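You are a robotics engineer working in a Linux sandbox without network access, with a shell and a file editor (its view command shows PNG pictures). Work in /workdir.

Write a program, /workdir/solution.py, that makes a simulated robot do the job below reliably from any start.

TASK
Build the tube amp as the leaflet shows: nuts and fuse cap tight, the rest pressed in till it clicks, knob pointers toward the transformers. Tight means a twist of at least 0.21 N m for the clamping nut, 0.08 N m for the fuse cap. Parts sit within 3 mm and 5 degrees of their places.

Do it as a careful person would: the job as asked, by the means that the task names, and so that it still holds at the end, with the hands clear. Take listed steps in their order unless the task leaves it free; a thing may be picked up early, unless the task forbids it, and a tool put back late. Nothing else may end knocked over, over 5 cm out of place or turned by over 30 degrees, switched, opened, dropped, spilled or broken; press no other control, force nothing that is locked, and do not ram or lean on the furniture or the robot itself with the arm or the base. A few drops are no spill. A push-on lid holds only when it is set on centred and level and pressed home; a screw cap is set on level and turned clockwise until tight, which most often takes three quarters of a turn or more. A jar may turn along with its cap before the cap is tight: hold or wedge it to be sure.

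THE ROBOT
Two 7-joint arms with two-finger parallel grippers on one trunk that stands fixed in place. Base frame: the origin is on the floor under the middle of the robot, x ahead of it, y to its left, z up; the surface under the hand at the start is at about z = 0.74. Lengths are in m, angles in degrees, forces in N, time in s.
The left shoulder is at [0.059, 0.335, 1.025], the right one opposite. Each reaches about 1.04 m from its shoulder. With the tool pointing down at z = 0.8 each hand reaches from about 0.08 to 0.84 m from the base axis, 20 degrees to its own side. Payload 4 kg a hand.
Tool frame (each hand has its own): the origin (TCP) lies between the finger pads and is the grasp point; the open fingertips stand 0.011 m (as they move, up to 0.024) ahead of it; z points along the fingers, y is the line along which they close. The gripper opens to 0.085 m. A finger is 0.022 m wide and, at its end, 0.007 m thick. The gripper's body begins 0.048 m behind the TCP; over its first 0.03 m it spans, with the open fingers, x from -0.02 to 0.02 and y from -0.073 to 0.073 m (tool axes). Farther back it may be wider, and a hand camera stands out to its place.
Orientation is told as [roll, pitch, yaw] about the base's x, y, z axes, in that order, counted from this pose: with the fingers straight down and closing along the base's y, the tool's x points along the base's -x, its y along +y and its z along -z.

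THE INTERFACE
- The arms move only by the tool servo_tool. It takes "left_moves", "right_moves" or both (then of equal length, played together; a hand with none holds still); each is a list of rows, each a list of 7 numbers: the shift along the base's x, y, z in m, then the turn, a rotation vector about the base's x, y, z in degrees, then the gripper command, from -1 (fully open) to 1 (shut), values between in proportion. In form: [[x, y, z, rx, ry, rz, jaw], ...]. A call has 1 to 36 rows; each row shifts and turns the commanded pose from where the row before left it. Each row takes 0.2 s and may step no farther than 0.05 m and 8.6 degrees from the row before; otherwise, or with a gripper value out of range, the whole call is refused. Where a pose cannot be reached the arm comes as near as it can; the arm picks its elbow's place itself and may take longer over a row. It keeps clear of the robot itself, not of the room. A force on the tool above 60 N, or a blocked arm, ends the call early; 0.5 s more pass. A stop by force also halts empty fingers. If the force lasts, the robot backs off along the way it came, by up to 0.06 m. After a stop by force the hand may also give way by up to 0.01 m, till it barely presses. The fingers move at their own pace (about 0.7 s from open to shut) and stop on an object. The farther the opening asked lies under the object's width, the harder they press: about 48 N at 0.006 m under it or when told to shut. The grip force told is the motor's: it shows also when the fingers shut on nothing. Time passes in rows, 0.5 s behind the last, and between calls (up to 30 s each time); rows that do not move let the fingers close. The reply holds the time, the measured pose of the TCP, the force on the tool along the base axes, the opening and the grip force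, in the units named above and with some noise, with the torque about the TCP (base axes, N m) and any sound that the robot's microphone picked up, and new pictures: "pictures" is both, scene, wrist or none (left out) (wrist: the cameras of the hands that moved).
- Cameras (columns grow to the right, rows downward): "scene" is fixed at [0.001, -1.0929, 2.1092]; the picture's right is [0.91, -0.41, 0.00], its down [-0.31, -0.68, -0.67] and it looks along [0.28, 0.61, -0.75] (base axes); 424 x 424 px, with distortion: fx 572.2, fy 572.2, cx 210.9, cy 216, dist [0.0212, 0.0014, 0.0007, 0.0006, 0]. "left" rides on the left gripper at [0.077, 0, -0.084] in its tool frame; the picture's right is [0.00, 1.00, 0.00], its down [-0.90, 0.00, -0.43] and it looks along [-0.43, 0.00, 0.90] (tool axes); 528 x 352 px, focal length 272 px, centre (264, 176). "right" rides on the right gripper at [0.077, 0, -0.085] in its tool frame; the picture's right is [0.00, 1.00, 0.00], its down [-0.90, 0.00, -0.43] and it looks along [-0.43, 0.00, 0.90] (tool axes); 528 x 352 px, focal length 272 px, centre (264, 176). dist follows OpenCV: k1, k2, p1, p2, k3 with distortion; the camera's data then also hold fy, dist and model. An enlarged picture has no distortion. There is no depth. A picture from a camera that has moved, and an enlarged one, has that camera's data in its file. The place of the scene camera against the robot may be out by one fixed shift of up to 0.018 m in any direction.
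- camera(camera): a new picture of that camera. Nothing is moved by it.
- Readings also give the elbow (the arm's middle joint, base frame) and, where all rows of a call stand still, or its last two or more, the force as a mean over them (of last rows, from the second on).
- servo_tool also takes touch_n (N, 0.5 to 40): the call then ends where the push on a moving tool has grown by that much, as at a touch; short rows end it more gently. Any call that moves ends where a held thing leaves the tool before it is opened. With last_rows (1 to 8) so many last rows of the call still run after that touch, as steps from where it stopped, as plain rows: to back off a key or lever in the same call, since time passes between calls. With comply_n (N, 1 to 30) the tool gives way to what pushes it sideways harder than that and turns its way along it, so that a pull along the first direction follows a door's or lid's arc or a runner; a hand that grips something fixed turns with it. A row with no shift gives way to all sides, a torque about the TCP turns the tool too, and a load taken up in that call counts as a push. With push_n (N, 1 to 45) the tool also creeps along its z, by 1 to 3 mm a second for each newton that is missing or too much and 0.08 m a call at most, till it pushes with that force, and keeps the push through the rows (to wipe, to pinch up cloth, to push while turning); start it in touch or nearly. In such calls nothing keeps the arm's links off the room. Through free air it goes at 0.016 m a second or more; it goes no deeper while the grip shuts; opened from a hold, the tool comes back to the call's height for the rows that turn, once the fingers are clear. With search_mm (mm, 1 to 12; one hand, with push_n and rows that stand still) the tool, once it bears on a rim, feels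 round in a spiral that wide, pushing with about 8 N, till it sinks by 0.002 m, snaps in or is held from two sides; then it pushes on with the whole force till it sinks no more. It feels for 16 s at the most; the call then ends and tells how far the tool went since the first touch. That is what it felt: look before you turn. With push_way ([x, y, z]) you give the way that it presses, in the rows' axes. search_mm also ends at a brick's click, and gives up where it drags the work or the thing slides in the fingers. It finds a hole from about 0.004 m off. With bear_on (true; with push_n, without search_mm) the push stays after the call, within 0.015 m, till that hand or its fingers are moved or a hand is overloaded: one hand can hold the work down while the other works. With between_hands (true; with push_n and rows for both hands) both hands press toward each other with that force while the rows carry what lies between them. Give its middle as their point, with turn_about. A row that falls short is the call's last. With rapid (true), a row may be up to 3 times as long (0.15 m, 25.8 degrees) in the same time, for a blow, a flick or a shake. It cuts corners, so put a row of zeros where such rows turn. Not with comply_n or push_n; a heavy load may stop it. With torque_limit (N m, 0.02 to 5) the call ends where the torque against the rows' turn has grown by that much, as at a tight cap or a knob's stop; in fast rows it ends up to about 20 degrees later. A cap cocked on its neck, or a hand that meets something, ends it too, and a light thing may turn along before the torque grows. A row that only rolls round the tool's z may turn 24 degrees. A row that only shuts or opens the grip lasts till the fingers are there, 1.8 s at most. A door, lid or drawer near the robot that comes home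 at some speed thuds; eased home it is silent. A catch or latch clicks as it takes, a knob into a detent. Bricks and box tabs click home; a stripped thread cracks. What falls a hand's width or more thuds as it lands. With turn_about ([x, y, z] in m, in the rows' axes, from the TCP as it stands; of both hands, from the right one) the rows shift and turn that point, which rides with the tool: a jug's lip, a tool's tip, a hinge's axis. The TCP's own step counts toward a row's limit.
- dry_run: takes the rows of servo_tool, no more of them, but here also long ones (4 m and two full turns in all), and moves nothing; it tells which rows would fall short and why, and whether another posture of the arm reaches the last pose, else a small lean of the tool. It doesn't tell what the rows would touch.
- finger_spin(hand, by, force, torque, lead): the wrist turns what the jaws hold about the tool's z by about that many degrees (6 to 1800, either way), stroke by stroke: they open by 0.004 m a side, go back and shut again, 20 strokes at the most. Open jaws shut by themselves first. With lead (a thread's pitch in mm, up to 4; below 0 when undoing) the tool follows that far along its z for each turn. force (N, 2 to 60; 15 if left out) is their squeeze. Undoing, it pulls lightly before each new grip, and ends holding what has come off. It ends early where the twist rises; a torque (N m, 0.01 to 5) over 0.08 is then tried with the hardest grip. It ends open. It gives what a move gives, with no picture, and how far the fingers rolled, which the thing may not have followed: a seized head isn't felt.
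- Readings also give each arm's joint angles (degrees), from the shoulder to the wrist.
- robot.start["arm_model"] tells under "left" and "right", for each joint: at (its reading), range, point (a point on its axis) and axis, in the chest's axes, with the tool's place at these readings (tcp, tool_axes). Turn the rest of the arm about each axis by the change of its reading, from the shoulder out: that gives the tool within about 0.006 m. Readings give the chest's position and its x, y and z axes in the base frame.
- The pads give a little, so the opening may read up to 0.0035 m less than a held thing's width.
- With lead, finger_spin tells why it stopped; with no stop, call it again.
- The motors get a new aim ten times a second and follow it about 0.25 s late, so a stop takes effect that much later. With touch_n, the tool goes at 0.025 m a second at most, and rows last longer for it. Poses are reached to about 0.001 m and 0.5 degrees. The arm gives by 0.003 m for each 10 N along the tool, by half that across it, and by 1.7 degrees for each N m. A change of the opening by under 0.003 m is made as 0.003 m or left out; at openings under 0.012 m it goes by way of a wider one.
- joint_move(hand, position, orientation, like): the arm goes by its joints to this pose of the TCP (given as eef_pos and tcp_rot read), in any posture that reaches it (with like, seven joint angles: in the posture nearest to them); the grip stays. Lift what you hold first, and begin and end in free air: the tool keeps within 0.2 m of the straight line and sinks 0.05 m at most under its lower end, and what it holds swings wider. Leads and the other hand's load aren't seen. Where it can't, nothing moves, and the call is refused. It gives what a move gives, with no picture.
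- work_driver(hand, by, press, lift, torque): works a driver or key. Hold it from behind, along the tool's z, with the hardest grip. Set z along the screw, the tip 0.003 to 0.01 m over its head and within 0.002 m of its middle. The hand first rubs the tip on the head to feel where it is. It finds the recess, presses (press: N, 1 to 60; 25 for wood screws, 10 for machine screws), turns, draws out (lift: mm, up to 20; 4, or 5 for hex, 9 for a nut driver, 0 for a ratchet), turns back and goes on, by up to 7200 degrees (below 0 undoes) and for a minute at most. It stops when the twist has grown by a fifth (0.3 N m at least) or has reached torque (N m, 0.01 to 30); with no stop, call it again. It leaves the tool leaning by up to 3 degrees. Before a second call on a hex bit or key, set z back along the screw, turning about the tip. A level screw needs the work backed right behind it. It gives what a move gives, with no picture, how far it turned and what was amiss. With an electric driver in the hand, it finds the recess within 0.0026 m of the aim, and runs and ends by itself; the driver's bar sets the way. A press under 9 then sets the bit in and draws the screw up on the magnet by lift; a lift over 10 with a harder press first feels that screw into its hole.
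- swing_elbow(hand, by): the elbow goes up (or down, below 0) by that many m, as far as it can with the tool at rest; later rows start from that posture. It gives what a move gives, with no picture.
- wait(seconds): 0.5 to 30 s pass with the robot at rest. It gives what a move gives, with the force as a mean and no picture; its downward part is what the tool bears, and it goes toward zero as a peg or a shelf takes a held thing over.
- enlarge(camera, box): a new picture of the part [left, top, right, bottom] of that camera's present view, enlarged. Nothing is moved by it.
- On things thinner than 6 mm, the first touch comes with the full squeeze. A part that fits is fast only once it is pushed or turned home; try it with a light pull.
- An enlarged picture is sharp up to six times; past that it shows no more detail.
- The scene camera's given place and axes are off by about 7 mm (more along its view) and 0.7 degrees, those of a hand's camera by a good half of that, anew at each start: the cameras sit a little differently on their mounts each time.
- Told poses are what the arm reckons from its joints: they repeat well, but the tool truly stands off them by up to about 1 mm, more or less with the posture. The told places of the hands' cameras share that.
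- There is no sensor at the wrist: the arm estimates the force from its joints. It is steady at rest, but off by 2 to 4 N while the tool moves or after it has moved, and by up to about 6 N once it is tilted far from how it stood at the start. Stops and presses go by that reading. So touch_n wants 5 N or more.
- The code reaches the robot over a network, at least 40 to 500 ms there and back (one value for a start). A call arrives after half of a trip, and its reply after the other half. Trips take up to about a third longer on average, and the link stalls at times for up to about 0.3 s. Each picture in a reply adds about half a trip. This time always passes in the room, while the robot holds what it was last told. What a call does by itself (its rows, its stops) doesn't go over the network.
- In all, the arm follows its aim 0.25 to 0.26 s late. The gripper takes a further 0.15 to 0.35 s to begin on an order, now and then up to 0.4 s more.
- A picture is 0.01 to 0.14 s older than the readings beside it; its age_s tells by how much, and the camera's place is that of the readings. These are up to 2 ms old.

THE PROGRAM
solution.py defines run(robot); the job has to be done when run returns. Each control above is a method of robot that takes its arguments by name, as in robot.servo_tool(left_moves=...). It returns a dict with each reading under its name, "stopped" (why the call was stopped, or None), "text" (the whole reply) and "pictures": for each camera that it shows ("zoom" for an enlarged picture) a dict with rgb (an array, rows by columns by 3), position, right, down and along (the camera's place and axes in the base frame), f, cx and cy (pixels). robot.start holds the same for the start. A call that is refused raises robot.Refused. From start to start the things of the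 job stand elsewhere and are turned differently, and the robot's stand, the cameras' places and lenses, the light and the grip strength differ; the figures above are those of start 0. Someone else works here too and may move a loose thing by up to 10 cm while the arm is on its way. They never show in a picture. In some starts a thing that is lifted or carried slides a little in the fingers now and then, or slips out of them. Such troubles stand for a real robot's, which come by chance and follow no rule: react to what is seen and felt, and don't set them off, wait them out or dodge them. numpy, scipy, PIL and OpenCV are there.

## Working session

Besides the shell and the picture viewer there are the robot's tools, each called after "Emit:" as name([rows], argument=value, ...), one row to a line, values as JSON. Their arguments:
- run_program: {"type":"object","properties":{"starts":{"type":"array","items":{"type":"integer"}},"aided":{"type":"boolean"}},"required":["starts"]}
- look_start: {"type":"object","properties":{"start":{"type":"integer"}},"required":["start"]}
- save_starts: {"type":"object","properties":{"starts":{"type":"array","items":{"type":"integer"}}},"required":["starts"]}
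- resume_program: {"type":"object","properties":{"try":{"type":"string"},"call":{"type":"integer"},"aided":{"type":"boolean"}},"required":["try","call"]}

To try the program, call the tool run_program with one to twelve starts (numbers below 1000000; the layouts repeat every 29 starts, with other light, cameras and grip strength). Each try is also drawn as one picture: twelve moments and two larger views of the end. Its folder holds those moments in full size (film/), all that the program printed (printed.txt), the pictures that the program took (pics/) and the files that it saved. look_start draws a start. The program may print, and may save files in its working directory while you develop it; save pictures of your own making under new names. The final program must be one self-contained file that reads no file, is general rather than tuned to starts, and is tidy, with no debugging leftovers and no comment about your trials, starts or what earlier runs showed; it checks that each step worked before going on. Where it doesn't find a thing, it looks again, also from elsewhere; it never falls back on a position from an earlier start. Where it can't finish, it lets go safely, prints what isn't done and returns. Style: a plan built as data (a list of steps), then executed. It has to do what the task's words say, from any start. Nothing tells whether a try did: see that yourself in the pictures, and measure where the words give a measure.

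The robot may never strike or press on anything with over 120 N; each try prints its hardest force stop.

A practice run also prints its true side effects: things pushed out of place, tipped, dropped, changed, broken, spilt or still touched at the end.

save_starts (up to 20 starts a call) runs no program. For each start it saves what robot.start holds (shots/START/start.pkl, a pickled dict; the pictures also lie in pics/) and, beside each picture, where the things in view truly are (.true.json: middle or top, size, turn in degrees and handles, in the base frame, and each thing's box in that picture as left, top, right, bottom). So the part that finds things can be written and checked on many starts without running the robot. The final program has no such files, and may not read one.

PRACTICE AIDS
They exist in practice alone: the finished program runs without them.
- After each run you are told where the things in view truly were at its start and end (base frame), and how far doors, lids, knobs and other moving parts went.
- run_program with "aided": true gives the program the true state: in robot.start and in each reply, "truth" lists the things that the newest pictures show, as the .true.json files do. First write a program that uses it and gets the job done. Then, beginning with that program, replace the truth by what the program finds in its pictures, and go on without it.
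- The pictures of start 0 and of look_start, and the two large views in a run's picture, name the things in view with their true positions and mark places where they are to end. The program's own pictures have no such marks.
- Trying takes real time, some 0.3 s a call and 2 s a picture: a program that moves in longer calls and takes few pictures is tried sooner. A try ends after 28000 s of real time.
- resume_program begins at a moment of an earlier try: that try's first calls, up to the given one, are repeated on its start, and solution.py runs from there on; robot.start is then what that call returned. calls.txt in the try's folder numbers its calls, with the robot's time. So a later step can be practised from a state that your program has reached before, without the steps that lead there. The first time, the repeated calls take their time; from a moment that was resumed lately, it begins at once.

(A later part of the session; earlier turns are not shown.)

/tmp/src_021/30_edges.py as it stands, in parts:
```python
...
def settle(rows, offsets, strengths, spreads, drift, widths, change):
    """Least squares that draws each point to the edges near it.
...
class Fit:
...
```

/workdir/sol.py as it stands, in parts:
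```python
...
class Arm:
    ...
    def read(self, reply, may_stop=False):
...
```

```bash
cd /workdir && cat src/70_bench.py src/30_edges.py
```

```text
# ---------------------------------------------------------------- the bench, and ways through it

PARKED = np.array([0.0, -15, 0, 60, 0, 60, 0])      # the posture of the arm that is not at work
APPROACH, LIFT, RETREAT = 0.08, 0.07, 0.06          # the straight ways to a part, up with it and back
ROBOT_STAND = solids(Box((-200, -450, -600), (130, 450, -270)), Box((-120, -60, -300), (40, 60, 800)),
                     *(Box((5, y - 55, -300), (115, y + 55, 60)) for y in (-330, 330)))


class Bench:
    """What is known of the room, with the two arms in it. One arm works at a time."""

    def __init__(self, robot):
        self.arms = [Arm(robot, "left"), Arm(robot, "right")]
        self.chest = Pose(robot.start["chest position"])
        self.active = None
        self.frame = Pose([0.45, -0.1, 0.8])        # a wary guess, till the chassis is found
        self.leaflet = None
        self.loose, self.mounted = [], []
        self.failed = []                            # tool poses that did not work in this step

    def other(self, arm):
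        return self.arms[self.arms[0] is arm]

    def heard(self, sound):
        return sum(arm.sounds.count(sound) for arm in self.arms)

    def missing(self, kind):
        """How many more parts of a kind the plan needs than are known."""
        return NEEDED.count(kind) - sum(part.kind is kind for part in self.loose + self.mounted)

    def note_mounted(self, part):
        self.loose = [other for other in self.loose if not overlap(other, part)]
        self.mounted.append(part)

    def surroundings(self):
        if self.leaflet is None:
            stands = [self.frame @ place(150, y, -60) for y in (-140, 140)]
        else:
            stands = [self.leaflet]
        return Group([(thing, self.frame) for thing in (FLOORS, SURROUNDINGS, CLOTH)]
                     + [(ROBOT_STAND, self.chest)]
                     + [(LEAFLET_STAND, stand @ Pose(R=LEAFLET_LEAN)) for stand in stands])

    def fixtures(self):
        """The chassis with what is mounted on it, and the racks."""
        return Group([(CHASSIS, self.frame), (FITTINGS, self.frame)]
                     + [(part.kind.body, part.pose) for part in self.mounted])

    def obstacles(self, without=()):
        """All that a hand can meet."""
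        return Group([(self.surroundings(), Pose()), (self.fixtures(), Pose())]
                     + [(part.kind.body, part.pose) for part in self.loose if part not in without])

    @contextlib.contextmanager
    def trying(self, *tools):
        """Remembers these tool poses if something goes wrong."""
        try:
            yield
        except Trouble:
            self.failed += tools
            raise

    def bad_luck(self, tool):
        """A cost for a tool pose that is like one at which something went wrong."""
        return sum(8 * np.exp(-np.sum((failed.R - tool.R) ** 2) / 0.6) for failed in self.failed
                   if np.linalg.norm(failed.p - tool.p) < 0.025)

    def rise(self, kind, goal):
        """How far above its goal a part is brought, so that it clears what stands around."""
        if goal.p[2] + kind.bottom < self.frame.p[2] - 0.02:
            return LIFT
        top = max([part.pose.p[2] + part.kind.top for part in self.mounted] + [self.frame.p[2] + 0.037])
        return round(top + 0.02 - goal.p[2] - kind.bottom, 3)

    def room(self, arm, other_posture=PARKED):
        """All that an arm's links can meet."""
        linkage, posture = self.other(arm).linkage, other_posture[None]
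        hand = carried(BODY_BALLS[BODY_BALLS[:, 3] > 0.02], linkage.tools(posture)[0])
        spheres = np.vstack([linkage.balls(posture)[0], hand])
        return Group([(self.surroundings(), Pose())] + [(Ball(r), Pose(p)) for *p, r in spheres])

    @staticmethod
    def postures(arm, tools, room):
        """Postures at the first tool pose from which the others are in easy reach, with costs."""
        families = [arm.linkage.postures(tool) for tool in tools]
        if any(family is None for family in families):
            return np.zeros((0, 7)), np.zeros(0)
        families = np.array(families)
        spheres = arm.linkage.balls(families[:, :len(SWIVELS)].reshape(-1, 7))
        spheres = spheres.reshape(len(tools), len(SWIVELS), -1, 4)
        hands = np.array([tool.outer(-0.1 * Z) for tool in tools])[:, None, None]
        to_hand = np.linalg.norm(spheres[:, :, :2, :3] - hands, axis=3).min(2) - 0.15
        gaps = np.tile(np.minimum(clearance(room, spheres, 0.05), to_hand).min(0), 2)
        change = abs(families - families[0]).max((0, 2))
        costs = np.max([Linkage.strain(family) for family in families], 0)
        costs += np.where(gaps > 0.015, (0.05 - gaps) * 50, np.inf)
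        costs += np.where(change < 50, np.maximum(change - 25, 0) / 15, np.inf)
        return families[0][costs < np.inf], costs[costs < np.inf]

    @staticmethod
    def nearest(options, start):
        """The best of those postures for an arm that comes from start, with its cost."""
        postures, costs = options
        if len(costs) == 0:
            return None, np.inf
        change = abs(postures - start)
        costs = costs + change.max(1) / 150 + change[:, :6].sum(1) / 400
        return postures[costs.argmin()], costs.min()

    def route(self, arm, obstacles, room, margin, start, goal, error=np.zeros(3), detours=3):
        """Postures that lead from start to goal, clear by that margin; None if none are found.

        error is how far the tool truly is from where the linkage puts it at start.
        """
        shares = np.linspace(0, 1, int(abs(goal - start).max() / 2.5) + 3)[:, None]
        path = start + (goal - start) * shares
        tools = [tool.shifted(error * (1 - s)) for tool, s in zip(arm.linkage.tools(path), shares)]
        hand = arm.balls()
        gaps = np.minimum(clearance(obstacles, np.array([carried(hand, tool) for tool in tools])),
                          clearance(room, arm.linkage.balls(path)))
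        places = np.array([tool.p for tool in tools])
        ends = [gaps[k] + 0.2 * np.linalg.norm(places - places[k], axis=1) for k in (0, -1)]
        lack = np.minimum(np.minimum(*ends), margin) - 2 * MM - gaps
        if lack.max() <= 0:
            bow = np.linalg.norm(places - places[0] - (places[-1] - places[0]) * shares, axis=1)
            if bow.max() < 0.14 and places[:, 2].min() > places[[0, -1], 2].min() - 0.03:
                return [goal]
            vias, detours = [path[len(path) // 2]], detours + 1
        elif detours:
            k = lack.argmax()
            away = np.clip(self.frame.p + [-0.08, 0, 0] - places[k], -0.1, 0.1) * [1, 1, 0]
            vias = [self.nearest(self.postures(arm, [tools[k].shifted(shift)], room), path[k])[0]
                    for shift in (0.08 * Z, away + 0.15 * Z, away + 0.04 * Z)]
        else:
            return None
        for via in vias:
            if via is None or clearance(obstacles, carried(hand, arm.linkage.tools(via[None])[0])) < 0.01:
                continue
            there = self.route(arm, obstacles, room, margin, start, via, error, detours - 1)
            onward = there and self.route(arm, obstacles, room, margin, via, goal, detours=detours - 1)
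            if onward:
                return there + onward
        return None

    def follow(self, arm, goal, posture, roundabout=False):
        """Takes an arm to a posture along a clear route."""
        room = self.room(arm, self.other(arm).joints)
        obstacles = Group([(self.obstacles(), Pose())]
                          + [member for member in room.members if isinstance(member[0], Ball)])
        error = arm.tool.p - arm.linkage.tools(arm.joints[None])[0].p
        high = np.append(PARKED[:6], (arm.joints[6] + posture[6]) / 2)
        for margin in (0.025, 0.01):
            find = functools.partial(self.route, arm, obstacles, room, margin)
            route = None if roundabout else find(arm.joints, posture, error)
            if not route and (up := find(arm.joints, high, error)) and (down := find(high, posture)):
                route, roundabout = up + down, True
            if route:
                break
        else:
            raise Refusal(f"there is no clear way for the {arm.side} arm")
        try:
            for via in route[:-1]:
                arm.swing(arm.linkage.tools(via[None])[0], via)
            arm.swing(goal, posture)
        except Refusal:
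            if roundabout:
                raise
            self.follow(arm, goal, posture, roundabout=True)

    def park(self, arm):
        if abs(arm.joints - PARKED)[[1, 3, 5]].max() > 12:
            posture = np.append(PARKED[:6], np.clip(arm.joints[6], -150, 150))
            self.follow(arm, arm.linkage.tools(posture[None])[0], posture)

    def travel(self, arm, tools, posture=None):
        """Takes an arm to the first tool pose, in a posture that serves for the others too."""
        self.park(self.other(arm))
        self.active = arm
        if posture is None:
            posture, _ = self.nearest(self.postures(arm, tools, self.room(arm)), arm.joints)
        with self.trying(*tools[:2]):
            if posture is None:
                raise Refusal(f"that is out of the {arm.side} arm's reach")
            self.follow(arm, tools[0], posture)
# ---------------------------------------------------------------- fitting outlines to pictures

class Picture:
    """A picture from a hand camera, with the state of that hand."""

    def __init__(self, data, side, tool, opening, mount, target=None):
        self.rgb, self.side, self.tool, self.opening = data["rgb"], side, tool, opening
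        self.target = target
        self.f, self.centre = data["f"], np.array([data["cx"], data["cy"]]) - 0.5
        u, _, v = np.linalg.svd(np.column_stack([data["right"], data["down"], data["along"]]))
        self.told = Pose(data["position"], u @ v)
        self.eye = self.told @ mount
        self.cover = Group([(hand_shadow(opening), tool)])

    def pixels(self, points):
        local = self.eye.inner(points)
        return local[..., :2] / np.maximum(local[..., 2:], 1e-4) * self.f + self.centre

    def shows(self, points, border=3):
        at = self.pixels(points)
        inside = ((at > border) & (at < PICTURE - 1 - border)).all(1)
        return inside & ~self.cover.hides(points, self.eye.p)

    def mask(self):
        cells = np.moveaxis(np.mgrid[:PICTURE[0] // 8 + 2, :PICTURE[1] // 8 + 2], 0, -1) * 8 - 4
        rays = np.dstack([(cells - self.centre) / self.f, np.ones(cells.shape[:2])])
        return self.shows(self.eye.outer(0.3 * rays.reshape(-1, 3))).reshape(cells.shape[:2])

    def unmasked(self, points):
        """As shows(), but coarser, and quick for any number of points."""
        at = np.clip(self.pixels(points) / 8 + 1, 0, np.array(self.mask.shape) - 1).astype(int)
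        return self.mask[at[..., 0], at[..., 1]]

    def colours(self, points, blur):
        """The colours where a grid of points appears, blurred by so many pixels."""
        image = self.rgb.astype(np.float32)
        if blur > 0.5:
            image = cv2.GaussianBlur(image, (0, 0), blur)
        at = self.pixels(points).astype(np.float32).reshape(len(points), -1, 2)
        colours = cv2.remap(image, at, None, cv2.INTER_LINEAR, borderMode=cv2.BORDER_REPLICATE)
        return colours.reshape(points.shape)


class Trace:
    """The edges that a picture shows on both sides of an expected outline."""
    SAMPLES = 21

    def __init__(self, picture, points, tangents, reach):
        across = np.cross(unit(points - picture.eye.p), tangents)
        usable = (np.linalg.norm(across, axis=1) > 0.3) & picture.shows(points)
        self.points, self.across = points[usable], unit(across[usable])
        self.offsets = self.strengths = np.zeros((0, self.SAMPLES - 4))
        self.pixel = 0.0
        if not usable.any():
            return
        self.pixel = np.median(picture.eye.inner(self.points)[:, 2]) / picture.f
        step = max(reach / (self.SAMPLES // 2 - 2), 0.5 * self.pixel)
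        offsets = (np.arange(self.SAMPLES) - self.SAMPLES // 2) * step
        along = np.array([-1, 0, 1]) * max(0.6 * MM, self.pixel)
        grid = (self.points[:, None, None] + self.across[:, None, None] * offsets[:, None, None]
                + tangents[usable][:, None, None] * along[:, None])
        colours = picture.colours(grid, max(0.6 * step, 0.12 * MM) / self.pixel).mean(2)
        rise = np.linalg.norm(colours[:, 2:] - colours[:, :-2], axis=2)
        before, here, after = rise[:, :-2], rise[:, 1:-1], rise[:, 2:]
        peak = (here > before) & (here >= after)
        fraction = (after - before) / np.maximum(2 * (2 * here - before - after), 1e-6)
        self.offsets = offsets[2:-2] + step * fraction * peak
        contrast = here / (colours[:, 2:-2].mean(2) + 40) * max(1, 0.8 * self.pixel / step)
        self.strengths = peak * contrast ** 2 / (contrast ** 2 + 0.1 * contrast + 0.008)

    def rows(self, frame):
        """How far each point moves across the outline as the frame is nudged."""
        moment = np.cross(self.points - frame.p, self.across)
        return np.hstack([self.across @ frame.R, moment @ frame.R])

    def support(self, within=0.4 * MM):
        """For each point, how clear an edge lies on it."""
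        width = max(within, 0.7 * self.pixel)
        return (self.strengths * np.exp(-0.5 * (self.offsets / width) ** 2)).max(1)


def trace_solid(picture, solid, pose, reach, around=None):
    """Traces the visible outline of a solid; around holds whatever else may hide it."""
    eye = pose.inner(picture.eye.p)
    points, tangents = solid.outline(eye, np.clip(solid.reach / 14, 1.0 * MM, 3 * MM))
    seen = ~solid.hides(points, eye)
    points, tangents = pose.outer(points[seen]), tangents[seen] @ pose.R.T
    if around is not None:
        seen = ~around.hides(points, picture.eye.p)
        points, tangents = points[seen], tangents[seen]
    return Trace(picture, points, tangents, reach)


def best_guess(rows, offsets, strengths, spreads, reach):
    """A random search for the change that lays the outline on the most edges."""
    grid = np.linspace(-1.25, 1.25, 41) * reach
    width = reach / 8
    table = (strengths[..., None] * np.exp(-0.5 * ((offsets[..., None] - grid) / width) ** 2)).max(1)
    random = np.random.default_rng(0)
    effect = np.abs(rows).max(0) + 1e-9
    mean, shape = np.zeros(len(spreads)), np.diag(np.minimum(spreads, 0.5 * reach / effect))
    for _ in range(5):
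        guesses = mean + random.standard_normal((240, len(shape))) @ shape
        cells = np.clip(np.rint((guesses @ rows.T - grid[0]) / (grid[1] - grid[0])), 0, 40)
        scores = table[np.arange(len(rows)), cells.astype(int)].sum(1)
        scores -= 0.004 * len(rows) * ((guesses / spreads) ** 2).sum(1)
        best = guesses[np.argsort(-scores)[:16]]
        mean = best[:6].mean(0)
        shape = (best - mean) / 3.5
    return mean


def settle(rows, offsets, strengths, spreads, drift, widths, change):
    """Least squares that draws each point to the edges near it.

    drift is how far the unknowns already stand from their expected values, spreads how far they may.
    Returns their change and its covariance.
    """
    for width in widths:
        misses = offsets - (rows @ change)[:, None]
        pulls = strengths * np.exp(-0.5 * (misses / width) ** 2)
        total = pulls.sum(1) + 1e-9
        targets = (pulls * offsets).sum(1) / total
        weights = total / (total + 0.25) / (2 * width) ** 2
        normal = (rows.T * weights) @ rows + np.diag(spreads ** -2.0)
        change = np.linalg.solve(normal, rows.T @ (weights * targets) - drift / spreads ** 2)
    return change, np.linalg.inv(normal)


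@dataclass
class Fit:
    pose: Pose
    support: float
    points: int
    doubt: np.ndarray


def fit_solid(solid, pose, pictures, spreads, reach=4 * MM, around=None, wobble=0.25 * MM):
    """Refines a solid's pose in several pictures.

    spreads tells how far it may be off along (mm) and about (degrees) its own axes;
    wobble is the error in each picture's own place.
    """
    spreads = np.array(spreads, float) * np.repeat([MM, np.radians(1)], 3)
    spreads = np.concatenate([spreads, np.full(2 * len(pictures), wobble)])
    drift = np.zeros(len(spreads))
    for stage, span in enumerate(np.maximum([reach, reach / 2, reach / 4, 0], 1.2 * MM)):
        traces = [trace_solid(picture, solid, pose, span, around) for picture in pictures]
        own = np.repeat(np.eye(len(pictures)), [len(t.points) for t in traces], axis=0)
        if len(own) < 12:
            return Fit(pose, 0.0, len(own), spreads[:6])
        sideways = np.vstack([t.across @ p.eye.R[:, :2] for t, p in zip(traces, pictures)])
        sideways = (own[:, :, None] * sideways[:, None]).reshape(len(own), -1)
        rows = np.hstack([np.vstack([t.rows(pose) for t in traces]), sideways])
        offsets = np.vstack([t.offsets for t in traces]) - (sideways @ drift[6:])[:, None]
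        strengths = np.vstack([t.strengths for t in traces])
        change = np.zeros(len(spreads))
        if stage == 0:
            change[:6] = best_guess(rows[:, :6], offsets, strengths, spreads[:6], span)
        finest = max(0.25 * MM, 0.5 * min(t.pixel for t in traces if t.pixel))
        widths = np.geomspace(max(span / 4, 1.5 * finest), max(span / 10, finest), 6)
        change, covariance = settle(rows, offsets, strengths, spreads, drift, widths, change)
        pose, drift = pose.nudged(change), drift + change
    misses = (offsets - (rows @ change)[:, None]) / (1.5 * finest)
    support = (strengths * np.exp(-0.5 * misses ** 2)).max(1).mean()
    return Fit(pose, float(support), len(rows), np.sqrt(np.diag(covariance)[:6]))
```

```bash
cd /workdir && cat src/55_spotter.py src/60_finding.py; head -c 600 src/99_weights.py; echo; tail -c 300 src/99_weights.py; wc -c src/99_weights.py; cat tools/mock.py
```

```text
# ---------------------------------------------------------------- spotting parts in a picture

LAYERS = [(5, 2, 1, 6), (3, 2, 1, 12), (3, 1, 1, 12), (3, 2, 1, 24), (3, 1, 1, 24), (3, 1, 2, 24),
          (3, 1, 3, 24), (3, 1, 1, 24), (1, 1, 1, 32)]      # kernel, stride, dilation, fields
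LABELS = KINDS + [MIDDLE_OCTAL]
TILE_PIXEL, TILE_CELL = 0.75 * MM, 8


@dataclass(eq=False)
class Sighting:
    """Something seen along a ray, with a guess at its axis."""
    label: object
    score: float
    picture: Picture
    ray: np.ndarray
    line: np.ndarray        # the axis as an outer product, which has no sign
    way: np.ndarray         # the evidence for its sign

    def miss(self, point):
        return np.linalg.norm(np.cross(point - self.picture.eye.p, self.ray))


class Spotter:
    """A small convolutional net whose kernels work in all four quarter turns.

    For each cell of a picture it tells which part has its middle there, and how its axis points.
    """

    def __init__(self):
        stream = io.BytesIO(zlib.decompress(base64.b85decode("".join(WEIGHTS.split()))))

        def take(*shape):
            scale = np.frombuffer(stream.read(4), np.float32)
            return np.frombuffer(stream.read(int(np.prod(shape))), np.int8).reshape(shape) * scale

        self.kernels, turns, before = [], 1, 3
        for size, _, _, fields in LAYERS:
            kernel = take(size, size, turns, before, fields)
            turned = np.stack([np.rot90(np.roll(kernel, k, 2), k) for k in range(4)], 4)
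            self.kernels.append((turned.reshape(-1, 4 * fields), np.tile(take(fields), 4)))
            turns, before = 4, fields
        self.head = take(4 * before, len(LABELS) + 11), take(len(LABELS) + 11)

    def maps(self, tile):
        level = np.log(tile.astype(np.float32) + 24)
        grey = level.mean(2)
        x = 2 * (grey - cv2.blur(grey, (81, 81)))[..., None] + 4 * (level - grey[..., None])
        for (size, stride, dilation, _), (kernel, bias) in zip(LAYERS, self.kernels):
            pad = dilation * (size // 2)
            padded = np.pad(x, ((pad, pad), (pad, pad), (0, 0)))
            windows = np.lib.stride_tricks.sliding_window_view(padded, (2 * pad + 1,) * 2, (0, 1))
            windows = windows[::stride, ::stride, :, ::dilation, ::dilation].transpose(0, 1, 3, 4, 2)
            y = (windows.reshape(-1, len(kernel)) @ kernel + bias).reshape(*windows.shape[:2], -1)
            x = np.maximum(y + x if y.shape == x.shape else y, 0)
        return x @ self.head[0] + self.head[1]

    def sightings(self, picture):
        """What the picture shows at about the distance of its target."""
        eye, target = picture.eye, picture.target
        view = axes(target - eye.p, eye.R[:, 0])
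        focal = np.linalg.norm(target - eye.p) / TILE_PIXEL
        lens = np.array([[picture.f, 0, picture.centre[0]], [0, picture.f, picture.centre[1]], Z])
        onto = lens @ eye.R.T @ view @ np.diag([1, 1, focal])
        corners = np.linalg.solve(onto, [[0, PICTURE[0]] * 2, [0, 0, PICTURE[1], PICTURE[1]], [1] * 4])
        corners = np.clip(corners[:2] / corners[2], -200, 200)
        first, size = corners.min(1), np.ptp(corners, axis=1).astype(int)
        onto = onto @ np.array([[0.5, 0, first[0] - 0.25], [0, 0.5, first[1] - 0.25], Z])
        tile = cv2.warpPerspective(picture.rgb, onto, (2 * size).tolist(), borderValue=(90, 90, 90),
                                   flags=cv2.WARP_INVERSE_MAP | cv2.INTER_LINEAR)
        maps = self.maps(cv2.resize(tile, size.tolist(), interpolation=cv2.INTER_AREA))
        heat = 0.5 + 0.5 * np.tanh(maps[..., :len(LABELS)] / 2)
        peaks = (heat > 0.2) & (heat == ndimage.maximum_filter(heat, (5, 5, 1)))
        found = []
        for row, column, k in np.argwhere(peaks):
            offset, way, line = np.split(maps[row, column, len(LABELS):], [2, 5])
            ray = unit(view @ [*(first + TILE_CELL * (offset + [column, row])), focal])
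            if picture.shows(eye.p[None] + ray, 6)[0]:
                own = axes(ray, view[:, 0])
                line = own @ line[[[0, 1, 2], [1, 3, 4], [2, 4, 5]],] @ own.T
                found.append(Sighting(LABELS[k], heat[row, column, k], picture, ray, line, own @ way))
        return found


def lying_fuses(picture, level, around):
    """Sightings of the fuse as it would lie at that height: a light bar on a dark ground."""
    grid = np.mgrid[-0.14:0.14:MM, -0.14:0.14:MM, 0:1].T[0] + [*picture.target[:2], level]
    red = np.log(picture.colours(grid, 1)[..., 0] + 10)
    rise = cv2.morphologyEx(red, cv2.MORPH_TOPHAT, cv2.getStructuringElement(cv2.MORPH_ELLIPSE, (11, 11)))
    blobs, _ = ndimage.label(ndimage.binary_opening(rise > 0.25, np.ones((3, 3))) & picture.unmasked(grid))
    found = []
    for k in np.flatnonzero(abs(np.bincount(blobs.ravel()) - 160) < 80):
        points = grid[blobs == k]
        variances, ways = np.linalg.eigh(np.cov(points.T))
        _, width, length = np.sqrt(12 * abs(variances))
        ground = red[abs(ndimage.distance_transform_edt(blobs != k) - 6) < 3]
        plain = np.mean(abs(ground - np.median(ground)) < 0.15) > 0.6
        if plain and 4 * MM < width < 8.5 * MM and 0.017 < length < 0.036:
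            guess = Pose(points.mean(0), axes(ways[:, 2], Z))
            fit = fit_solid(FUSE.look, guess, [picture], [0.3, 1, 3, 4, 0.3, 0.01], 4 * MM, around)
            if fit.support > 0.42 and fit.points > 50:
                ray = unit(fit.pose.p - picture.eye.p)
                found.append(Sighting(FUSE, 0.44, picture, ray, np.outer(fit.pose.z, fit.pose.z), 0 * ray))
    return found


def meeting_point(sightings, level):
    """Where the rays come closest; a single ray ends at the given height."""
    normal, known = np.outer(Z, Z) * 1e-3, Z * level * 1e-3
    for sighting in sightings:
        across = np.eye(3) - np.outer(sighting.ray, sighting.ray)
        normal, known = normal + across, known + across @ sighting.picture.eye.p
    return np.linalg.solve(normal, known)


def common_axis(sightings):
    axis = np.linalg.eigh(sum(s.line * s.score for s in sightings))[1][:, -1]
    return axis if sum(s.way * s.score for s in sightings) @ axis > 0 else -axis


def gather(sightings, level):
    """Splits sightings of one kind into those of the same thing; yields them with its place."""
    while sightings:
        options = []
        for two in itertools.combinations_with_replacement(sightings, 2):
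            point = meeting_point(two, level)
            same = [s for s in sightings if s.miss(point) < 6 * MM]
            if same and -0.035 < point[2] - level < 0.13:
                worth = sum(s.score * (1 - (s.miss(point) / 0.009) ** 2) for s in same)
                options.append((worth - 3 * abs(point[2] - level), same))
        same = max(options, key=first)[1]
        yield same, meeting_point(same, level)
        sightings = [s for s in sightings if s not in same]
# ---------------------------------------------------------------- finding things

@dataclass(eq=False)
class Part:
    kind: Kind
    pose: Pose
    trust: float = 0.0      # how likely it is to be there
    support: float = 0.0    # how well its outline lies on edges in the views
    sureness: float = 0.0   # the evidence that it is not the other way round
    views: list = field(default_factory=lambda: [None])

    @property
    def rolls(self):
        return bool(self.kind is not LINK and abs(self.pose.z[2]) < 0.15)


def overlap(part, other, sightings=()):
    """Whether two findings must be of the same thing."""
    apart = np.linalg.norm(part.pose.p - other.pose.p)
    if len(sightings) == 1:
        apart = sightings[0].miss(other.pose.p)
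    return apart < (0.018 if part.kind is other.kind else 0.01)


def level(pose):
    return Pose(pose.p, axes(Z, pose.R[:, 0]))


def fit_chassis(guess, pictures, spreads, reach):
    fit = fit_solid(CHASSIS, guess, pictures[:1], spreads, reach)
    return fit_solid(CHASSIS, fit.pose, pictures, [3, 3, 3, 1, 1, 1], 2 * MM, wobble=0.01 * MM)


def solve_mount(views):
    """From the told camera and the chassis as fitted in each view: the true mount and the chassis."""
    start = level(views[0][1])

    def misfit(x):
        chassis, mount = start.nudged(x[:6]), Pose().nudged(x[6:])
        seen = [told @ mount @ told.inverse() @ fitted for told, fitted in views]
        errors = [[*(pose.p - chassis.p) / MM, *turn_vector(pose.R @ chassis.R.T)] for pose in seen]
        scaled = np.array(errors) / [0.3, 0.3, 0.3, 0.12, 0.12, 0.06]
        return np.concatenate([scaled.ravel(), x[3:5] / 0.001, x[6:9] / 0.004, x[9:] / 0.006])

    x = least_squares(misfit, np.zeros(12), x_scale=1e-3, loss="soft_l1", f_scale=2).x
    return Pose().nudged(x[6:]), level(start.nudged(x[:6]))


def fit_leaflet(chassis, pictures):
    """Finds the leaflet behind the chassis by its white margins and dark drawings."""
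    paper = [(y, z) for y in (-204, -100, 0, 100, 204) for z in range(20, 190, 15)]
    paper += [(y, 11) for y in range(-200, 201, 20)]
    other = [(y + dy, z) for y in (-150, -50, 50, 150) for dy in (-20, 0, 20) for z in (55, 142)]
    other += [(y, z) for y in (-220, 220) for z in range(10, 100, 15)]
    other += [(y, -6) for y in range(-200, 201, 20)]
    marks = np.array([(0, y, z) for y, z in paper + other]) * MM @ LEAFLET_LEAN.T
    signs = np.repeat([1.0, -1.0], [len(paper), len(other)])
    feet = np.mgrid[0.13:0.23:0.006, -0.17:0.17:0.006, TABLE_LEVEL:0:1].reshape(3, -1).T
    guesses = []
    for yaw in range(-16, 17, 2):
        points = chassis.outer(feet[:, None] + marks @ turn(Z, yaw).T)
        scores = np.zeros(len(feet))
        for picture in pictures:
            white, seen = np.log(picture.colours(points, 2)[..., 2] + 30), picture.unmasked(points)
            white -= ((white * seen).sum(1) / (seen.sum(1) + 1e-6))[:, None]
            scores += np.clip(white, -0.4, 0.4) * seen @ signs
        guesses.append((scores.max(), chassis @ Pose(feet[scores.argmax()], turn(Z, yaw))))
    guesses = [pose for _, pose in sorted(guesses, key=lambda guess: -guess[0])[:3]]
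    guesses += [guesses[0] @ place(0, column) for column in (-100.5, 100.5)]
    sheet, around = Group([(LEAFLET_LINES, Pose(R=LEAFLET_LEAN))]), Group([(CHASSIS, chassis)])
    fits = [fit_solid(sheet, guess, pictures, [5, 5, 0.5, 0.05, 0.05, 1.5], 8 * MM, around)
            for guess in guesses]
    return max(fits, key=lambda fit: fit.support)


def turn_to_pointer(pose, pictures):
    """Turns a knob's frame so that its x axis runs roughly along the white pointer."""
    spins = np.arange(0, 360, 4)
    stroke = np.outer(np.linspace(3, 10, 8) * MM, X) + Z * KNOB.top
    points = pose.outer(np.array([stroke @ turn(Z, spin).T for spin in spins]))
    white = np.zeros(len(spins))
    for picture in pictures:
        if angle(picture.eye.p - pose.p, pose.z) < 75:
            shade = np.log(picture.colours(points, 0).mean((1, 2)) + 10)
            white += (shade - np.median(shade)) * picture.unmasked(points).all(1)
    return pose @ Pose(R=turn(Z, spins[white.argmax()]))


def fit_pointer(pose, pictures):
    """Turns a knob's frame exactly along its pointer, if the pictures show that well."""
    steep = [picture for picture in pictures if angle(picture.eye.p - pose.p, pose.z) < 65]
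    if not steep:
        return pose
    refine = functools.partial(fit_solid, solids(POINTER), pictures=steep, spreads=[1, 1, 0.3, 0.1, 0.1, 6],
                               reach=1.5 * MM, around=Group([(KNOB.body, pose.shifted(-0.5 * MM * pose.z))]))
    fit = max((refine(refine(guess).pose) for guess in (pose, turn_to_pointer(pose, steep))),
              key=lambda fit: fit.support)
    return Pose(pose.p, fit.pose.R) if fit.support > 0.6 else pose


def fit_part(kind, guess, pictures, around, rough=True):
    """Fits a part to pictures, from a rough guess or from a pose that was fitted before."""
    spin = 5 if kind.symmetry else 0.01
    if rough and kind in REVERSIBLE and guess.z[2] < 0:
        guess = guess @ Pose(R=DOWN)
    if rough:
        spins = range(0, 180, 30) if kind is LINK else [0]
        shape = KNOB.body if kind is KNOB else kind.look
        fits = [fit_solid(shape, guess @ Pose(R=turn(Z, start)), pictures,
                          [3, 3, 3, 9, 9, 12 if kind is LINK else 0.01], 5 * MM, around)
                for start in spins]
        guess = max(fits, key=lambda fit: fit.support).pose
    if rough and kind is KNOB:
        guess = turn_to_pointer(guess, pictures)
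    fit = fit_solid(kind.look, guess, pictures, [1, 1, 1, 3, 3, spin], 2 * MM, around)
    if angle(fit.pose.z, Z) < 3:
        upright = fit_solid(kind.look, level(fit.pose), pictures, [1, 1, 1, 0.01, 0.01, spin],
                            1.2 * MM, around)
        if upright.support > fit.support - 0.03:
            return upright
    return fit


def fit_every_way(part, around):
    """Tries a part in all attitudes and keeps the best; tells by how much it beats the unlike ones."""
    hint = part.sureness * part.pose.z
    starts = [part.pose] + [Pose(part.pose.p, axes(way))
                            for way in itertools.product((-1, 0, 1), repeat=3) if any(way)]
    fits = [fit_part(part.kind, start, part.views, around) for start in starts + [part.pose @ Pose(R=DOWN)]]
    worths = [fit.support + 0.03 * np.tanh(hint @ fit.pose.z / 5) for fit in fits]
    best = fits[0] if worths[0] > max(worths) - 0.015 else fits[np.argmax(worths)]
    part.pose, part.support = best.pose, best.support
    return max(worths) - max([w for w, fit in zip(worths, fits) if angle(fit.pose.z, best.pose.z) > 25] + [0])
# ---------------------------------------------------------------- the spotter's learned weights

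WEIGHTS = """
cmV|A$<Maio)~8RR=@7{Y2M~*_Wt%hO;x!nl*=|IC6fxljzdopAw^=s09j0ekWhq#5EB!a0e=BvfS3dv*_KQkWJ0VE8)8!=<#IW(
o$Agxd+)D#->12o)vw=Li|hLP|NZ~&Z~bS#{^7^vm;MyL{k{M7FMjcVZ2$cDXZ}xr;m`cp{P5vl8~?_?{j=pCkN@r4U--ZL3*Y=y
J^uKA*#FIc?;q4RZ~t`pFa35dKmISw|LSkRzeD~&GyNz2i57qNhY!EWelxJ&{g?hj`cL6kfA{$N|JCtFzxVCK^n1VafBpQ!Kl+_N
KjZ)T&nf-KaQ&~{{>ESV#ijejpX>j`|KZ(Oe({I#UlV`x_rKf!;@30%<$sU98Eg0c`IrCh`D6Oizn)i7e|LTS=0E$BujkuuU8^43
KYV2W%=hr}7hb!+?f-wB_J8xg-u=Pv)Zh8}KbimG{I~zf-}?#t^8fuAzy1%ew_p7J_76YMe{?^}e=#rL{P{n
HPH;mBE-ieilLGvjs#xqBm(l?VU;IUBnFbmTCX0|SA?p(xTH-Tl{BDsR$lHhc$tvR9~r^f!JRay5Q)|NA%p@i%^-P&fks
P_MUdZKS)#GoLC0LRA6X-luVQit{<7>7*>oN(!a@Y}tSB;2P)LYp?<U0N7GdlAsi2vjRf_07Q1W{=T_AH1}ejDYz&A0C%_F{eL?)
uYdIMi|+=a#YHAlrDU;J*SF8o!<1Ndl|cXqz%A1)|Mtt5Cjnif0tx`Yzx>6Y{pD|b{p(-*#y|gOU;EnEzxJ!&0D$ZPkH!B7XX-<6
"""
91016 src/99_weights.py
"""mock.py layouts [fault rate] [seed]: job logic and routes against an ideal robot"""
from plantest import *
import sol,traceback
class World:
    class Refused(Exception): pass
    def __init__(s,path,rate,seed):
        s.start=dict(pickle.load(open('/workdir/shots/0/start.pkl','rb')));s.r=dict(s.start);s.rate=rate;s.rng=np.random.default_rng(seed)
        s.parts=[Part(KEY[o['k']],o['pose']) for o in L[path]];s.rng.shuffle(s.parts);s.held=None;s.latched=set();s.t=0;s.n=0;s.out=[]
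    def fault(s,k=1): return s.rng.random()<s.rate*k
    def set(s,h,tool,q=None,text='',stopped=None):
        arm=s.b.arms[h=='right'];s.n+=1
        if q is None:
            F=arm.linkage.postures(tool)
            if F is None: s.out.append('UNREACH');q=arm.joints
            else: q=F[abs(F-arm.joints).sum(1).argmin()]
        s.r.update({h+'_eef_pos':tool.p,h+'_tcp_rot':Rotation.from_matrix(tool.R@DOWN).as_euler('xyz',degrees=True),h+'_joint angles':q,'text':text,'stopped':stopped})
        if s.held and s.held[2]==h: s.held[0].pose=tool@s.held[1]
        return s.r
    def throw(s,p):
        for _ in range(500):
            up=Z if p.kind not in SLENDER and s.rng.random()<.6 else X
            q=s.b.frame.inner(p.pose.p)+s.rng.uniform(-.1,.1,3)*(1+_/100);q[2]=MAT_LEVEL-(p.kind.skin[:,:3]@up).min()
            pose=s.b.frame@Pose(q,turn(Z,s.rng.uniform(0,360))@axes(up,Y).T)
            G=Group([(s.b.fixtures(),Pose())]+[(o.kind.body,o.pose) for o in s.parts if o is not p])
            if -.19<q[0]<.13 and abs(q[1])<.36 and clearance(G,carried(p.kind.skin,pose))>.002: p.pose=pose;s.out.append(f'<{(q[:2]*1e3).round()}>');return
    def joint_move(s,hand,position,orientation,like):
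        if s.fault(.05): raise s.Refused('no')
        s.t+=.7+abs(like-s.r[hand+'_joint angles']*np.ones(7)).max()/19
        r=s.set(hand,Pose(position,Rotation.from_euler('xyz',orientation,degrees=True).as_matrix()@DOWN),np.array(like))
        if s.held and s.fault(.4): s.throw(s.held[0]);s.held=None;r[hand+'_width']=0;r['stopped']='left the tool'
        return r
    def servo_tool(s,left_moves=None,right_moves=None,**o):
        h='left' if left_moves else 'right';rows=np.array(left_moves or right_moves);arm=s.b.arms[h=='right'];tool=arm.tool;s.t+=.2*len(rows)+.6
        G=Group([(s.b.obstacles(s.b.loose),Pose())]);worst=1
        for r in rows:
            tool=Pose(tool.p+r[:3],cv2.Rodrigues(np.radians(r[3:6]))[0]@tool.R)
            c=clearance(G,carried(hand_balls(round(arm.opening,3)),tool))
            if c<worst: worst,wt=c,tool
        if worst<-.001:
            sp=carried(hand_balls(round(arm.opening,3)),wt);d=[(sh.distance(po.inner(sp[:,:3]))-sp[:,3]) for sh,po in G.members];k=np.argmin([x.min() for x in d])
            s.out.append(f'HIT{worst*1e3:.0f}@{sys._getframe(3).f_code.co_name}:{(s.b.frame.inner(G.middles[k])*1e3).round()}ball{(hand_balls(round(arm.opening,3))[d[k].argmin()]*1e3).round()}')
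        w=(1-rows[-1,6])/2*FULL_OPENING
        if s.held and w>.003: s.held=None
        if w<.001 and not s.held and arm.opening>.003 and s.grasp and np.linalg.norm(s.grasp[0].pose.p-s.grasp[1].part.pose.p)<.005:
            s.held=(s.grasp[0],tool.inverse()@s.grasp[0].pose,h,s.grasp[1].hold.width);s.grasp=None
        s.r[h+'_width']=s.held[3]-.0007 if s.held else w
        return s.set(h,tool)
    def wait(s,seconds): s.r.update(text='',stopped=None);s.t+=1;return s.r
    def finger_spin(s,hand,**k): s.held=None;s.r.update(text='',stopped='rose to the torque' if s.rng.random()<.6 else None);s.t+=50;return s.r
    def enlarge(s,camera,box):
        e=s.b.arms[camera=='right'].tool@CAMERA;k=528/(box[2]-box[0]);s.pics+=1
        return dict(text='',pictures=dict(zoom=dict(rgb=np.zeros((352,528,3),np.uint8),f=272*k,cx=(264-box[0])*k,cy=(176-box[1])*k,position=e.p,right=e.R[:,0],down=e.R[:,1],along=e.z)))
def run(path,rate,seed):
    W=World(path,rate,seed);B=Builder(W);b=W.b=B.bench;W.grasp=None;W.pics=0
    b.frame=CAL[path][0];b.leaflet=LEAF[path];b.active=b.arms[0]
    for a in b.arms: a.chassis=b.frame
    def study(pictures):
        fx=b.fixtures();vis=lambda p:[q for q in pictures if Lookout.in_view(p,q,fx)]
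        new=[Part(p.kind,p.pose,W.rng.uniform(.6,1),.6,9,vis(p)) for p in W.parts if vis(p) and all(np.linalg.norm(p.pose.p-m.pose.p)>.006 or m.kind is not p.kind for m in b.mounted)]
        b.loose=[p for p in b.loose if len(vis(p))<2 and not any(overlap(p,n) for n in new)]+new
    B.lookout.study=study
    def fit_part(kind,guess,*a,**k):
        c=[p for p in W.parts if p.kind is kind and np.linalg.norm(p.pose.p-guess.p)<.008]
        return Fit(c[0].pose,.6,100,0) if c else Fit(guess.shifted(.01*X),.1,100,0)
    sol.fit_part=fit_part;sol.fit_pointer=lambda p,_:p;sol.fit_solid=lambda solid,pose,*a,**k:Fit(pose,.6,100,0)
    def lower(arm,goal,beyond=0): arm.slide(goal,touch_n=7)
    def press(arm,force,floor):
        if force>30 and W.rng.random()<(.3 if force<40 else .9): arm.sounds.append('snap')
    Arm.lower,Arm.press=lower,press
    ap=B.approach
    def approach(m):
        W.out.append(f"{'' if m.part.kind is step.kind else '('+m.part.kind.name+')'}{m.arm.side[0]}{lean(m)}{'F' if m.final else 'S' if m.goal.z[2]>.9 else 'L'}{m.cost:.0f}")
        r=ap(m);p=min((p for p in W.parts if p.kind is m.part.kind),key=lambda p:np.linalg.norm(p.pose.p-m.part.pose.p));W.grasp=p,m
        if not m.hold.width: p.pose=m.goal;W.grasp=None
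        if W.fault(): W.throw(p)
        return r
    B.approach=approach;sol.print=lambda x:W.out.append('{'+x.split(': ')[1][:34]+'}')
    t0=time.time();B.lookout.survey_bench();res=[f'missing {[k.name for k in KINDS if b.missing(k)]}']*any(map(b.missing,KINDS))
    for i,step in enumerate(PLAN):
        W.out=[];t1=time.time()
        try: B.do(step)
        except Trouble: W.out.append('FAILED');B.leave(step)
        if len(W.out)>2 or any(o[0] in '{FHU' for o in W.out) or time.time()-t1>20: res.append(f'{i}:{step.kind.name.split()[-1]} '+' '.join(W.out)+f' [{time.time()-t1:.0f}s]')
    B.leave(step);print(stno(path),f'{time.time()-t0:.0f}s t{W.t:.0f} n{W.n} p{W.pics}',' | '.join(res),flush=True)
if __name__=='__main__':
    for n in sys.argv[1].split(','): run([p for p in CAL if stno(p)==int(n)][0],float((sys.argv+[0])[2]),int((sys.argv+[0,0])[3])*100+int(n))
```

```bash
cd /workdir && cat tools/ed.py && python3 - <<'E'
import re
p='src/30_edges.py';s=open(p).read()
s=s.replace("""    points: int
    doubt: np.ndarray
""","""    points: int
""")
s=s.replace("""how far they may.
    Returns their change and its covariance.
""","""how far they may.
    Returns their change.
""")
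s=s.replace("    return change, np.linalg.inv(normal)","    return change")
s=s.replace("return Fit(pose, 0.0, len(own), spreads[:6])","return Fit(pose, 0.0, len(own))")
s=s.replace("change, covariance = settle(","change = settle(")
s=s.replace("return Fit(pose, float(support), len(rows), np.sqrt(np.diag(covariance)[:6]))","return Fit(pose, float(support), len(rows))")
open(p,'w').write(s)
p='tools/mock.py';s=open(p).read()
s=s.replace(",100,0)",",100)");open(p,'w').write(s)
E
grep -n "settle\|doubt" src/*.py | grep -v weights; cat src/10_geometry.py src/20_hand.py
```

```text
def sub(f,a,b):
    s=open(f).read();assert s.count(a)==1,(f,a,s.count(a));open(f,'w').write(s.replace(a,b))
src/30_edges.py:114:def settle(rows, offsets, strengths, spreads, drift, widths, change):
src/30_edges.py:162:        change = settle(rows, offsets, strengths, spreads, drift, widths, change)
# ---------------------------------------------------------------- geometry

MM = 0.001
X, Y, Z = np.eye(3)


def first(items):
    return items[0]


def unit(v):
    v = np.asarray(v, float)
    return v / np.maximum(np.linalg.norm(v, axis=-1, keepdims=True), 1e-12)


def angle(a, b):
    """The angle between two directions, in degrees."""
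    return float(np.degrees(np.arccos(np.clip(unit(a) @ unit(b), -1, 1))))


def turn(axis, degrees):
    return cv2.Rodrigues(np.radians(degrees) * unit(axis))[0]


def turn_vector(matrix):
    """A rotation as a vector, in degrees."""
    return Rotation.from_matrix(matrix).as_rotvec(degrees=True)


def axes(z, x=(1, 0.001, 0.002)):
    """A rotation with the given z axis, and its x axis as near to x as can be."""
    z = unit(z)
    x = unit(np.asarray(x, float) - z * (z @ x))
    return np.column_stack([x, np.cross(z, x), z])


class Pose:
    """A rigid placement: outer point = R @ inner point + p."""

    def __init__(self, p=(0, 0, 0), R=np.eye(3)):
        self.p, self.R = np.array(p, float), np.array(R, float)

    def __matmul__(self, other):
        return Pose(self.outer(other.p), self.R @ other.R)

    def inverse(self):
        return Pose(-self.p @ self.R, self.R.T)

    def outer(self, points):
        return np.asarray(points) @ self.R.T + self.p

    def inner(self, points):
        return (np.asarray(points) - self.p) @ self.R

    def shifted(self, shift):
        return Pose(self.p + shift, self.R)

    def nudged(self, twist):
        """Moved along and about its own axes: a shift in m, then a rotation vector in rad."""
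        return self @ Pose(twist[:3], cv2.Rodrigues(np.array(twist[3:6], float))[0])

    def turned(self, other):
        """By how many degrees the attitudes differ."""
        return np.linalg.norm(turn_vector(other.R @ self.R.T))

    def toward(self, other, share):
        spin = np.radians(turn_vector(other.R @ self.R.T)) * share
        return Pose(self.p + (other.p - self.p) * share, cv2.Rodrigues(spin)[0] @ self.R)

    @property
    def z(self):
        return self.R[:, 2]


class Lathe:
    """A solid of revolution about z.

    Its profile, (radius, height) in mm, starts on the axis below and ends on it above.
    A sharp corner is a visible rim; so is a point on a straight run, where the colour changes.
    """
    CELL, BORDER = 0.2 * MM, 0.012

    def __init__(self, *profile):
        self.profile = np.array(profile, float) * MM
        self.radius = self.profile[:, 0].max()
        self.bottom, self.top = self.profile[:, 1].min(), self.profile[:, 1].max()
        self.middle = Z * (self.bottom + self.top) / 2
        self.reach = np.hypot(self.radius, (self.top - self.bottom) / 2)
        runs = unit(np.diff(self.profile, axis=0))
        self.normals = runs[:, ::-1] * [1, -1]
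        bends = (runs[:-1] * runs[1:]).sum(1)
        self.is_rim = (bends < 0.75) | (bends > 0.99999)
        self.origin = np.array([-self.radius, self.bottom]) - self.BORDER
        self.size = np.array([2 * self.radius, self.top - self.bottom]) + 2 * self.BORDER
        solid = np.zeros((self.size[::-1] / self.CELL).astype(int) + 2, np.uint8)
        section = np.vstack([self.profile, self.profile[::-1] * [-1, 1]])
        cv2.fillPoly(solid, [np.rint((section - self.origin) / self.CELL).astype(np.int32)], 1)
        outside, inside = (cv2.distanceTransform(m, cv2.DIST_L2, 0) for m in (1 - solid, solid))
        self.depths = (outside - np.maximum(inside - 1, 0)) * self.CELL

    def distance(self, points):
        """Signed distance to the surface, below zero inside."""
        r = np.hypot(points[..., 0], points[..., 1]) - self.origin[0]
        z = points[..., 2] - self.origin[1]
        near_r, near_z = np.minimum(r, self.size[0]), np.clip(z, 0, self.size[1])
        cell = ((near_z / self.CELL + 0.5).astype(int), (near_r / self.CELL + 0.5).astype(int))
        return self.depths[cell] + np.hypot(r - near_r, z - near_z)

    def hides(self, points, eye):
        """Which of the points the solid hides from eye."""
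        rays = unit(eye - points)
        nearest = ((self.middle - points) * rays).sum(1)
        first = np.maximum(nearest - self.reach, 0.7 * MM)
        last = np.maximum(nearest + self.reach, first)
        steps = first[:, None] + (last - first)[:, None] * np.linspace(0, 1, 24) ** 1.5
        return self.distance(points[:, None] + rays[:, None] * steps[..., None]).min(1) < -0.15 * MM

    def outline(self, eye, step):
        """Points on the rims and contours as seen from eye, with the direction of the edge."""
        points, tangents = [], []
        away, bearing = np.hypot(eye[0], eye[1]), np.arctan2(eye[1], eye[0])
        level = self.profile[:-1, 0] * self.normals[:, 0]
        level = level - self.normals[:, 1] * (eye[2] - self.profile[:-1, 1])
        for k, (r, z) in enumerate(self.profile[1:-1]):
            phi = np.linspace(0, 2 * np.pi, max(10, int(2 * np.pi * r / step)), endpoint=False)
            if not self.is_rim[k]:
                facing = np.outer(self.normals[k:k + 2, 0], away * np.cos(phi - bearing))
                facing = facing > level[k:k + 2, None]
                phi = phi[facing[0] != facing[1]]
            c, s = np.cos(phi), np.sin(phi)
            points.append(np.column_stack([r * c, r * s, z + 0 * c]))
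            tangents.append(np.column_stack([-s, c, 0 * c]))
        for k, (a, b) in enumerate(zip(self.profile, self.profile[1:])):
            count = int(round(np.linalg.norm(b - a) / step))
            if count and abs(level[k]) < self.normals[k, 0] * away:
                r, z = (a + np.outer((np.arange(count) + 0.5) / count, b - a)).T
                for side in (-1, 1):
                    phi = bearing + side * np.arccos(level[k] / (self.normals[k, 0] * away))
                    out = np.array([np.cos(phi), np.sin(phi), 0])
                    points.append(np.outer(r, out) + np.outer(z, Z))
                    along = unit(out * (b - a)[0] + Z * (b - a)[1])
                    tangents.append(np.tile(along, (count, 1)))
        return np.vstack(points), np.vstack(tangents)


class Glass(Lathe):
    """A solid of revolution that can be seen through."""

    def hides(self, points, eye):
        return np.zeros(len(points), bool)


class Box:
    """A block between two corners, given in mm."""

    def __init__(self, low, high):
        low, high = np.array(low, float) * MM, np.array(high, float) * MM
        self.middle, self.half = (low + high) / 2, abs(high - low) / 2
        self.reach = np.linalg.norm(self.half)

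    def distance(self, points):
        beyond = abs(points - self.middle) - self.half
        return np.linalg.norm(np.maximum(beyond, 0), axis=-1) + np.minimum(beyond.max(-1), 0)

    def hides(self, points, eye):
        rays = eye - points + 1e-9
        walls = [(self.middle + side * (self.half - 0.1 * MM) - points) / rays for side in (-1, 1)]
        enters, leaves = np.minimum(*walls).max(1), np.maximum(*walls).min(1)
        return (enters < leaves) & (leaves > 0) & (enters < 1)

    def outline(self, eye, step):
        points, tangents = [], []
        for k, a, b in itertools.product(range(3), (-1, 1), (-1, 1)):
            count = min(int(2 * self.half[k] / step), 30)
            along = np.outer((np.arange(count) + 0.5) / max(count, 1) * 2 - 1, np.eye(3)[k])
            points.append(self.middle + (along + np.roll([0, a, b], k)) * self.half)
            tangents.append(np.tile(np.eye(3)[k], (count, 1)))
        return np.vstack(points), np.vstack(tangents)


class Ball:
    """A sphere about the origin."""

    def __init__(self, radius):
        self.middle, self.reach = np.zeros(3), radius

    def distance(self, points):
        return np.linalg.norm(points, axis=-1) - self.reach


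class Group:
    """Several solids, each with its pose."""

    def __init__(self, members):
        self.members = []
        for shape, pose in members:
            inner = shape.members if isinstance(shape, Group) else [(shape, Pose())]
            self.members += [(solid, pose @ offset) for solid, offset in inner]
        self.middles = np.array([pose.outer(shape.middle) for shape, pose in self.members])
        self.reaches = np.array([shape.reach for shape, _ in self.members])
        self.middle = self.middles.mean(0)
        self.reach = (np.linalg.norm(self.middles - self.middle, axis=1) + self.reaches).max()

    def distance(self, points, limit=0.03):
        """As for a single solid, but no more than limit, which may differ from point to point."""
        flat = points.reshape(-1, 3)
        result = np.broadcast_to(limit, points.shape[:-1]).astype(float).ravel()
        apart = np.sqrt(abs((flat ** 2).sum(1) - 2 * self.middles @ flat.T
                            + (self.middles ** 2).sum(1)[:, None]))
        near = apart < self.reaches[:, None] + result
        for k in np.flatnonzero(near.any(1)):
            shape, pose = self.members[k]
            which = np.flatnonzero(near[k])
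            result[which] = np.minimum(result[which], shape.distance(pose.inner(flat[which])))
        return result.reshape(points.shape[:-1])

    def hides(self, points, eye):
        hidden = np.zeros(len(points), bool)
        aside = ((self.middles - eye) ** 2).sum(1) - (unit(points - eye) @ (self.middles - eye).T) ** 2
        near = aside < self.reaches ** 2
        for k in np.flatnonzero(near.any(0)):
            shape, pose = self.members[k]
            which = np.flatnonzero(near[:, k] & ~hidden)
            hidden[which] = shape.hides(pose.inner(points[which]), pose.inner(eye))
        return hidden

    def outline(self, eye, step):
        points, tangents = [], []
        for shape, pose in self.members:
            own, along = shape.outline(pose.inner(eye), step)
            points.append(pose.outer(own))
            tangents.append(along @ pose.R.T)
        return np.vstack(points), np.vstack(tangents)
# ---------------------------------------------------------------- the hand

FULL_OPENING = 0.085
PAD_LENGTH, PAD_HALF_WIDTH = 0.0375, 0.011
DOWN = np.diag([-1.0, 1.0, -1.0])       # the tool's axes at no roll, pitch or yaw
CAMERA = Pose([0.076, 0, -0.0845], axes([-0.43, 0, 0.903], Y))
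PICTURE, FOCAL = np.array([528, 352]), 272


def fingertip(opening):
    """How far the fingertips stand ahead of the TCP: they swing forward as they close."""
    return np.sqrt(0.0571 ** 2 - (0.0376 - (FULL_OPENING - opening) / 2) ** 2) - 0.032


def touching(point, attitude):
    """The tool pose at which the shut fingertips come down on a point; with an edge, if they lean."""
    lowest = Z * fingertip(0) - np.sign(attitude[2].round(1)) * [PAD_HALF_WIDTH, 7 * MM, 0]
    return Pose(point - attitude @ lowest, attitude)


def finger_poses(opening):
    """The two fingers in the tool frame: origin at the tip of the pad's face, y outward."""
    return [Pose([0, side * opening / 2, fingertip(opening)], np.diag([side, side, 1]))
            for side in (1, -1)]


FINGER_BLOCKS = [Box((-11.3, 0, -39), (11.3, 8.5, 0.3)), Box((-12, 6, -40), (12, 14, -12)),
                 Box((-20, 0, -100), (20, 32, -38))]


def hand_shadow(opening):
    """The parts of the hand that come into its own camera's view."""
    return Group((block, pose) for pose in finger_poses(opening) for block in FINGER_BLOCKS)


def balls(xs, ys, zs, radius):
    """Balls at all combinations of these coordinates, as rows of x, y, z and radius; given in mm."""
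    return np.array(list(itertools.product(xs, ys, zs, [radius]))) * MM


def carried(spheres, pose):
    return np.column_stack([pose.outer(spheres[:, :3]), spheres[:, 3]])


FINGER_BALLS = np.vstack([
    balls(np.linspace(-11, 11, 7), [0, 7], [0], 0), balls([-7.5, 0, 7.5], [3.6], [-5, -12, -20, -30], 3.6),
    balls([-3, 3], [8.5], [-11, -20, -30], 5), balls([-7, 7], [9, 18], [-46], 8),
    balls([-7, 7], [25], [-52], 9)])
BODY_BALLS = np.vstack([
    balls([0], [0], [-68], 20), balls([0], [-22, 22], [-80], 21), balls([-8, 8], [-56, 56], [-72], 14),
    balls([0], [0], [-122, -160, -200, -240], 44), balls([0], [0], [-280, -310], 58),
    balls([-42], [0], [-100], 28), balls([52], [0], [-115], 16), balls([79], [0], [-99], 25),
    balls([60], [-30, 0, 30], [-153], 28)])


@functools.lru_cache(maxsize=None)
def hand_balls(opening):
    """The room that the hand takes up, in the tool frame."""
    return np.vstack([carried(FINGER_BALLS, pose) for pose in finger_poses(opening)] + [BODY_BALLS])


def clearance(obstacles, spheres, limit=0.03):
    """The gap between balls and a Group, up to limit; one for each set along the leading axes."""
    radii = spheres[..., 3]
    return np.minimum((obstacles.distance(spheres[..., :3], limit + radii) - radii).min(-1), limit)
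```

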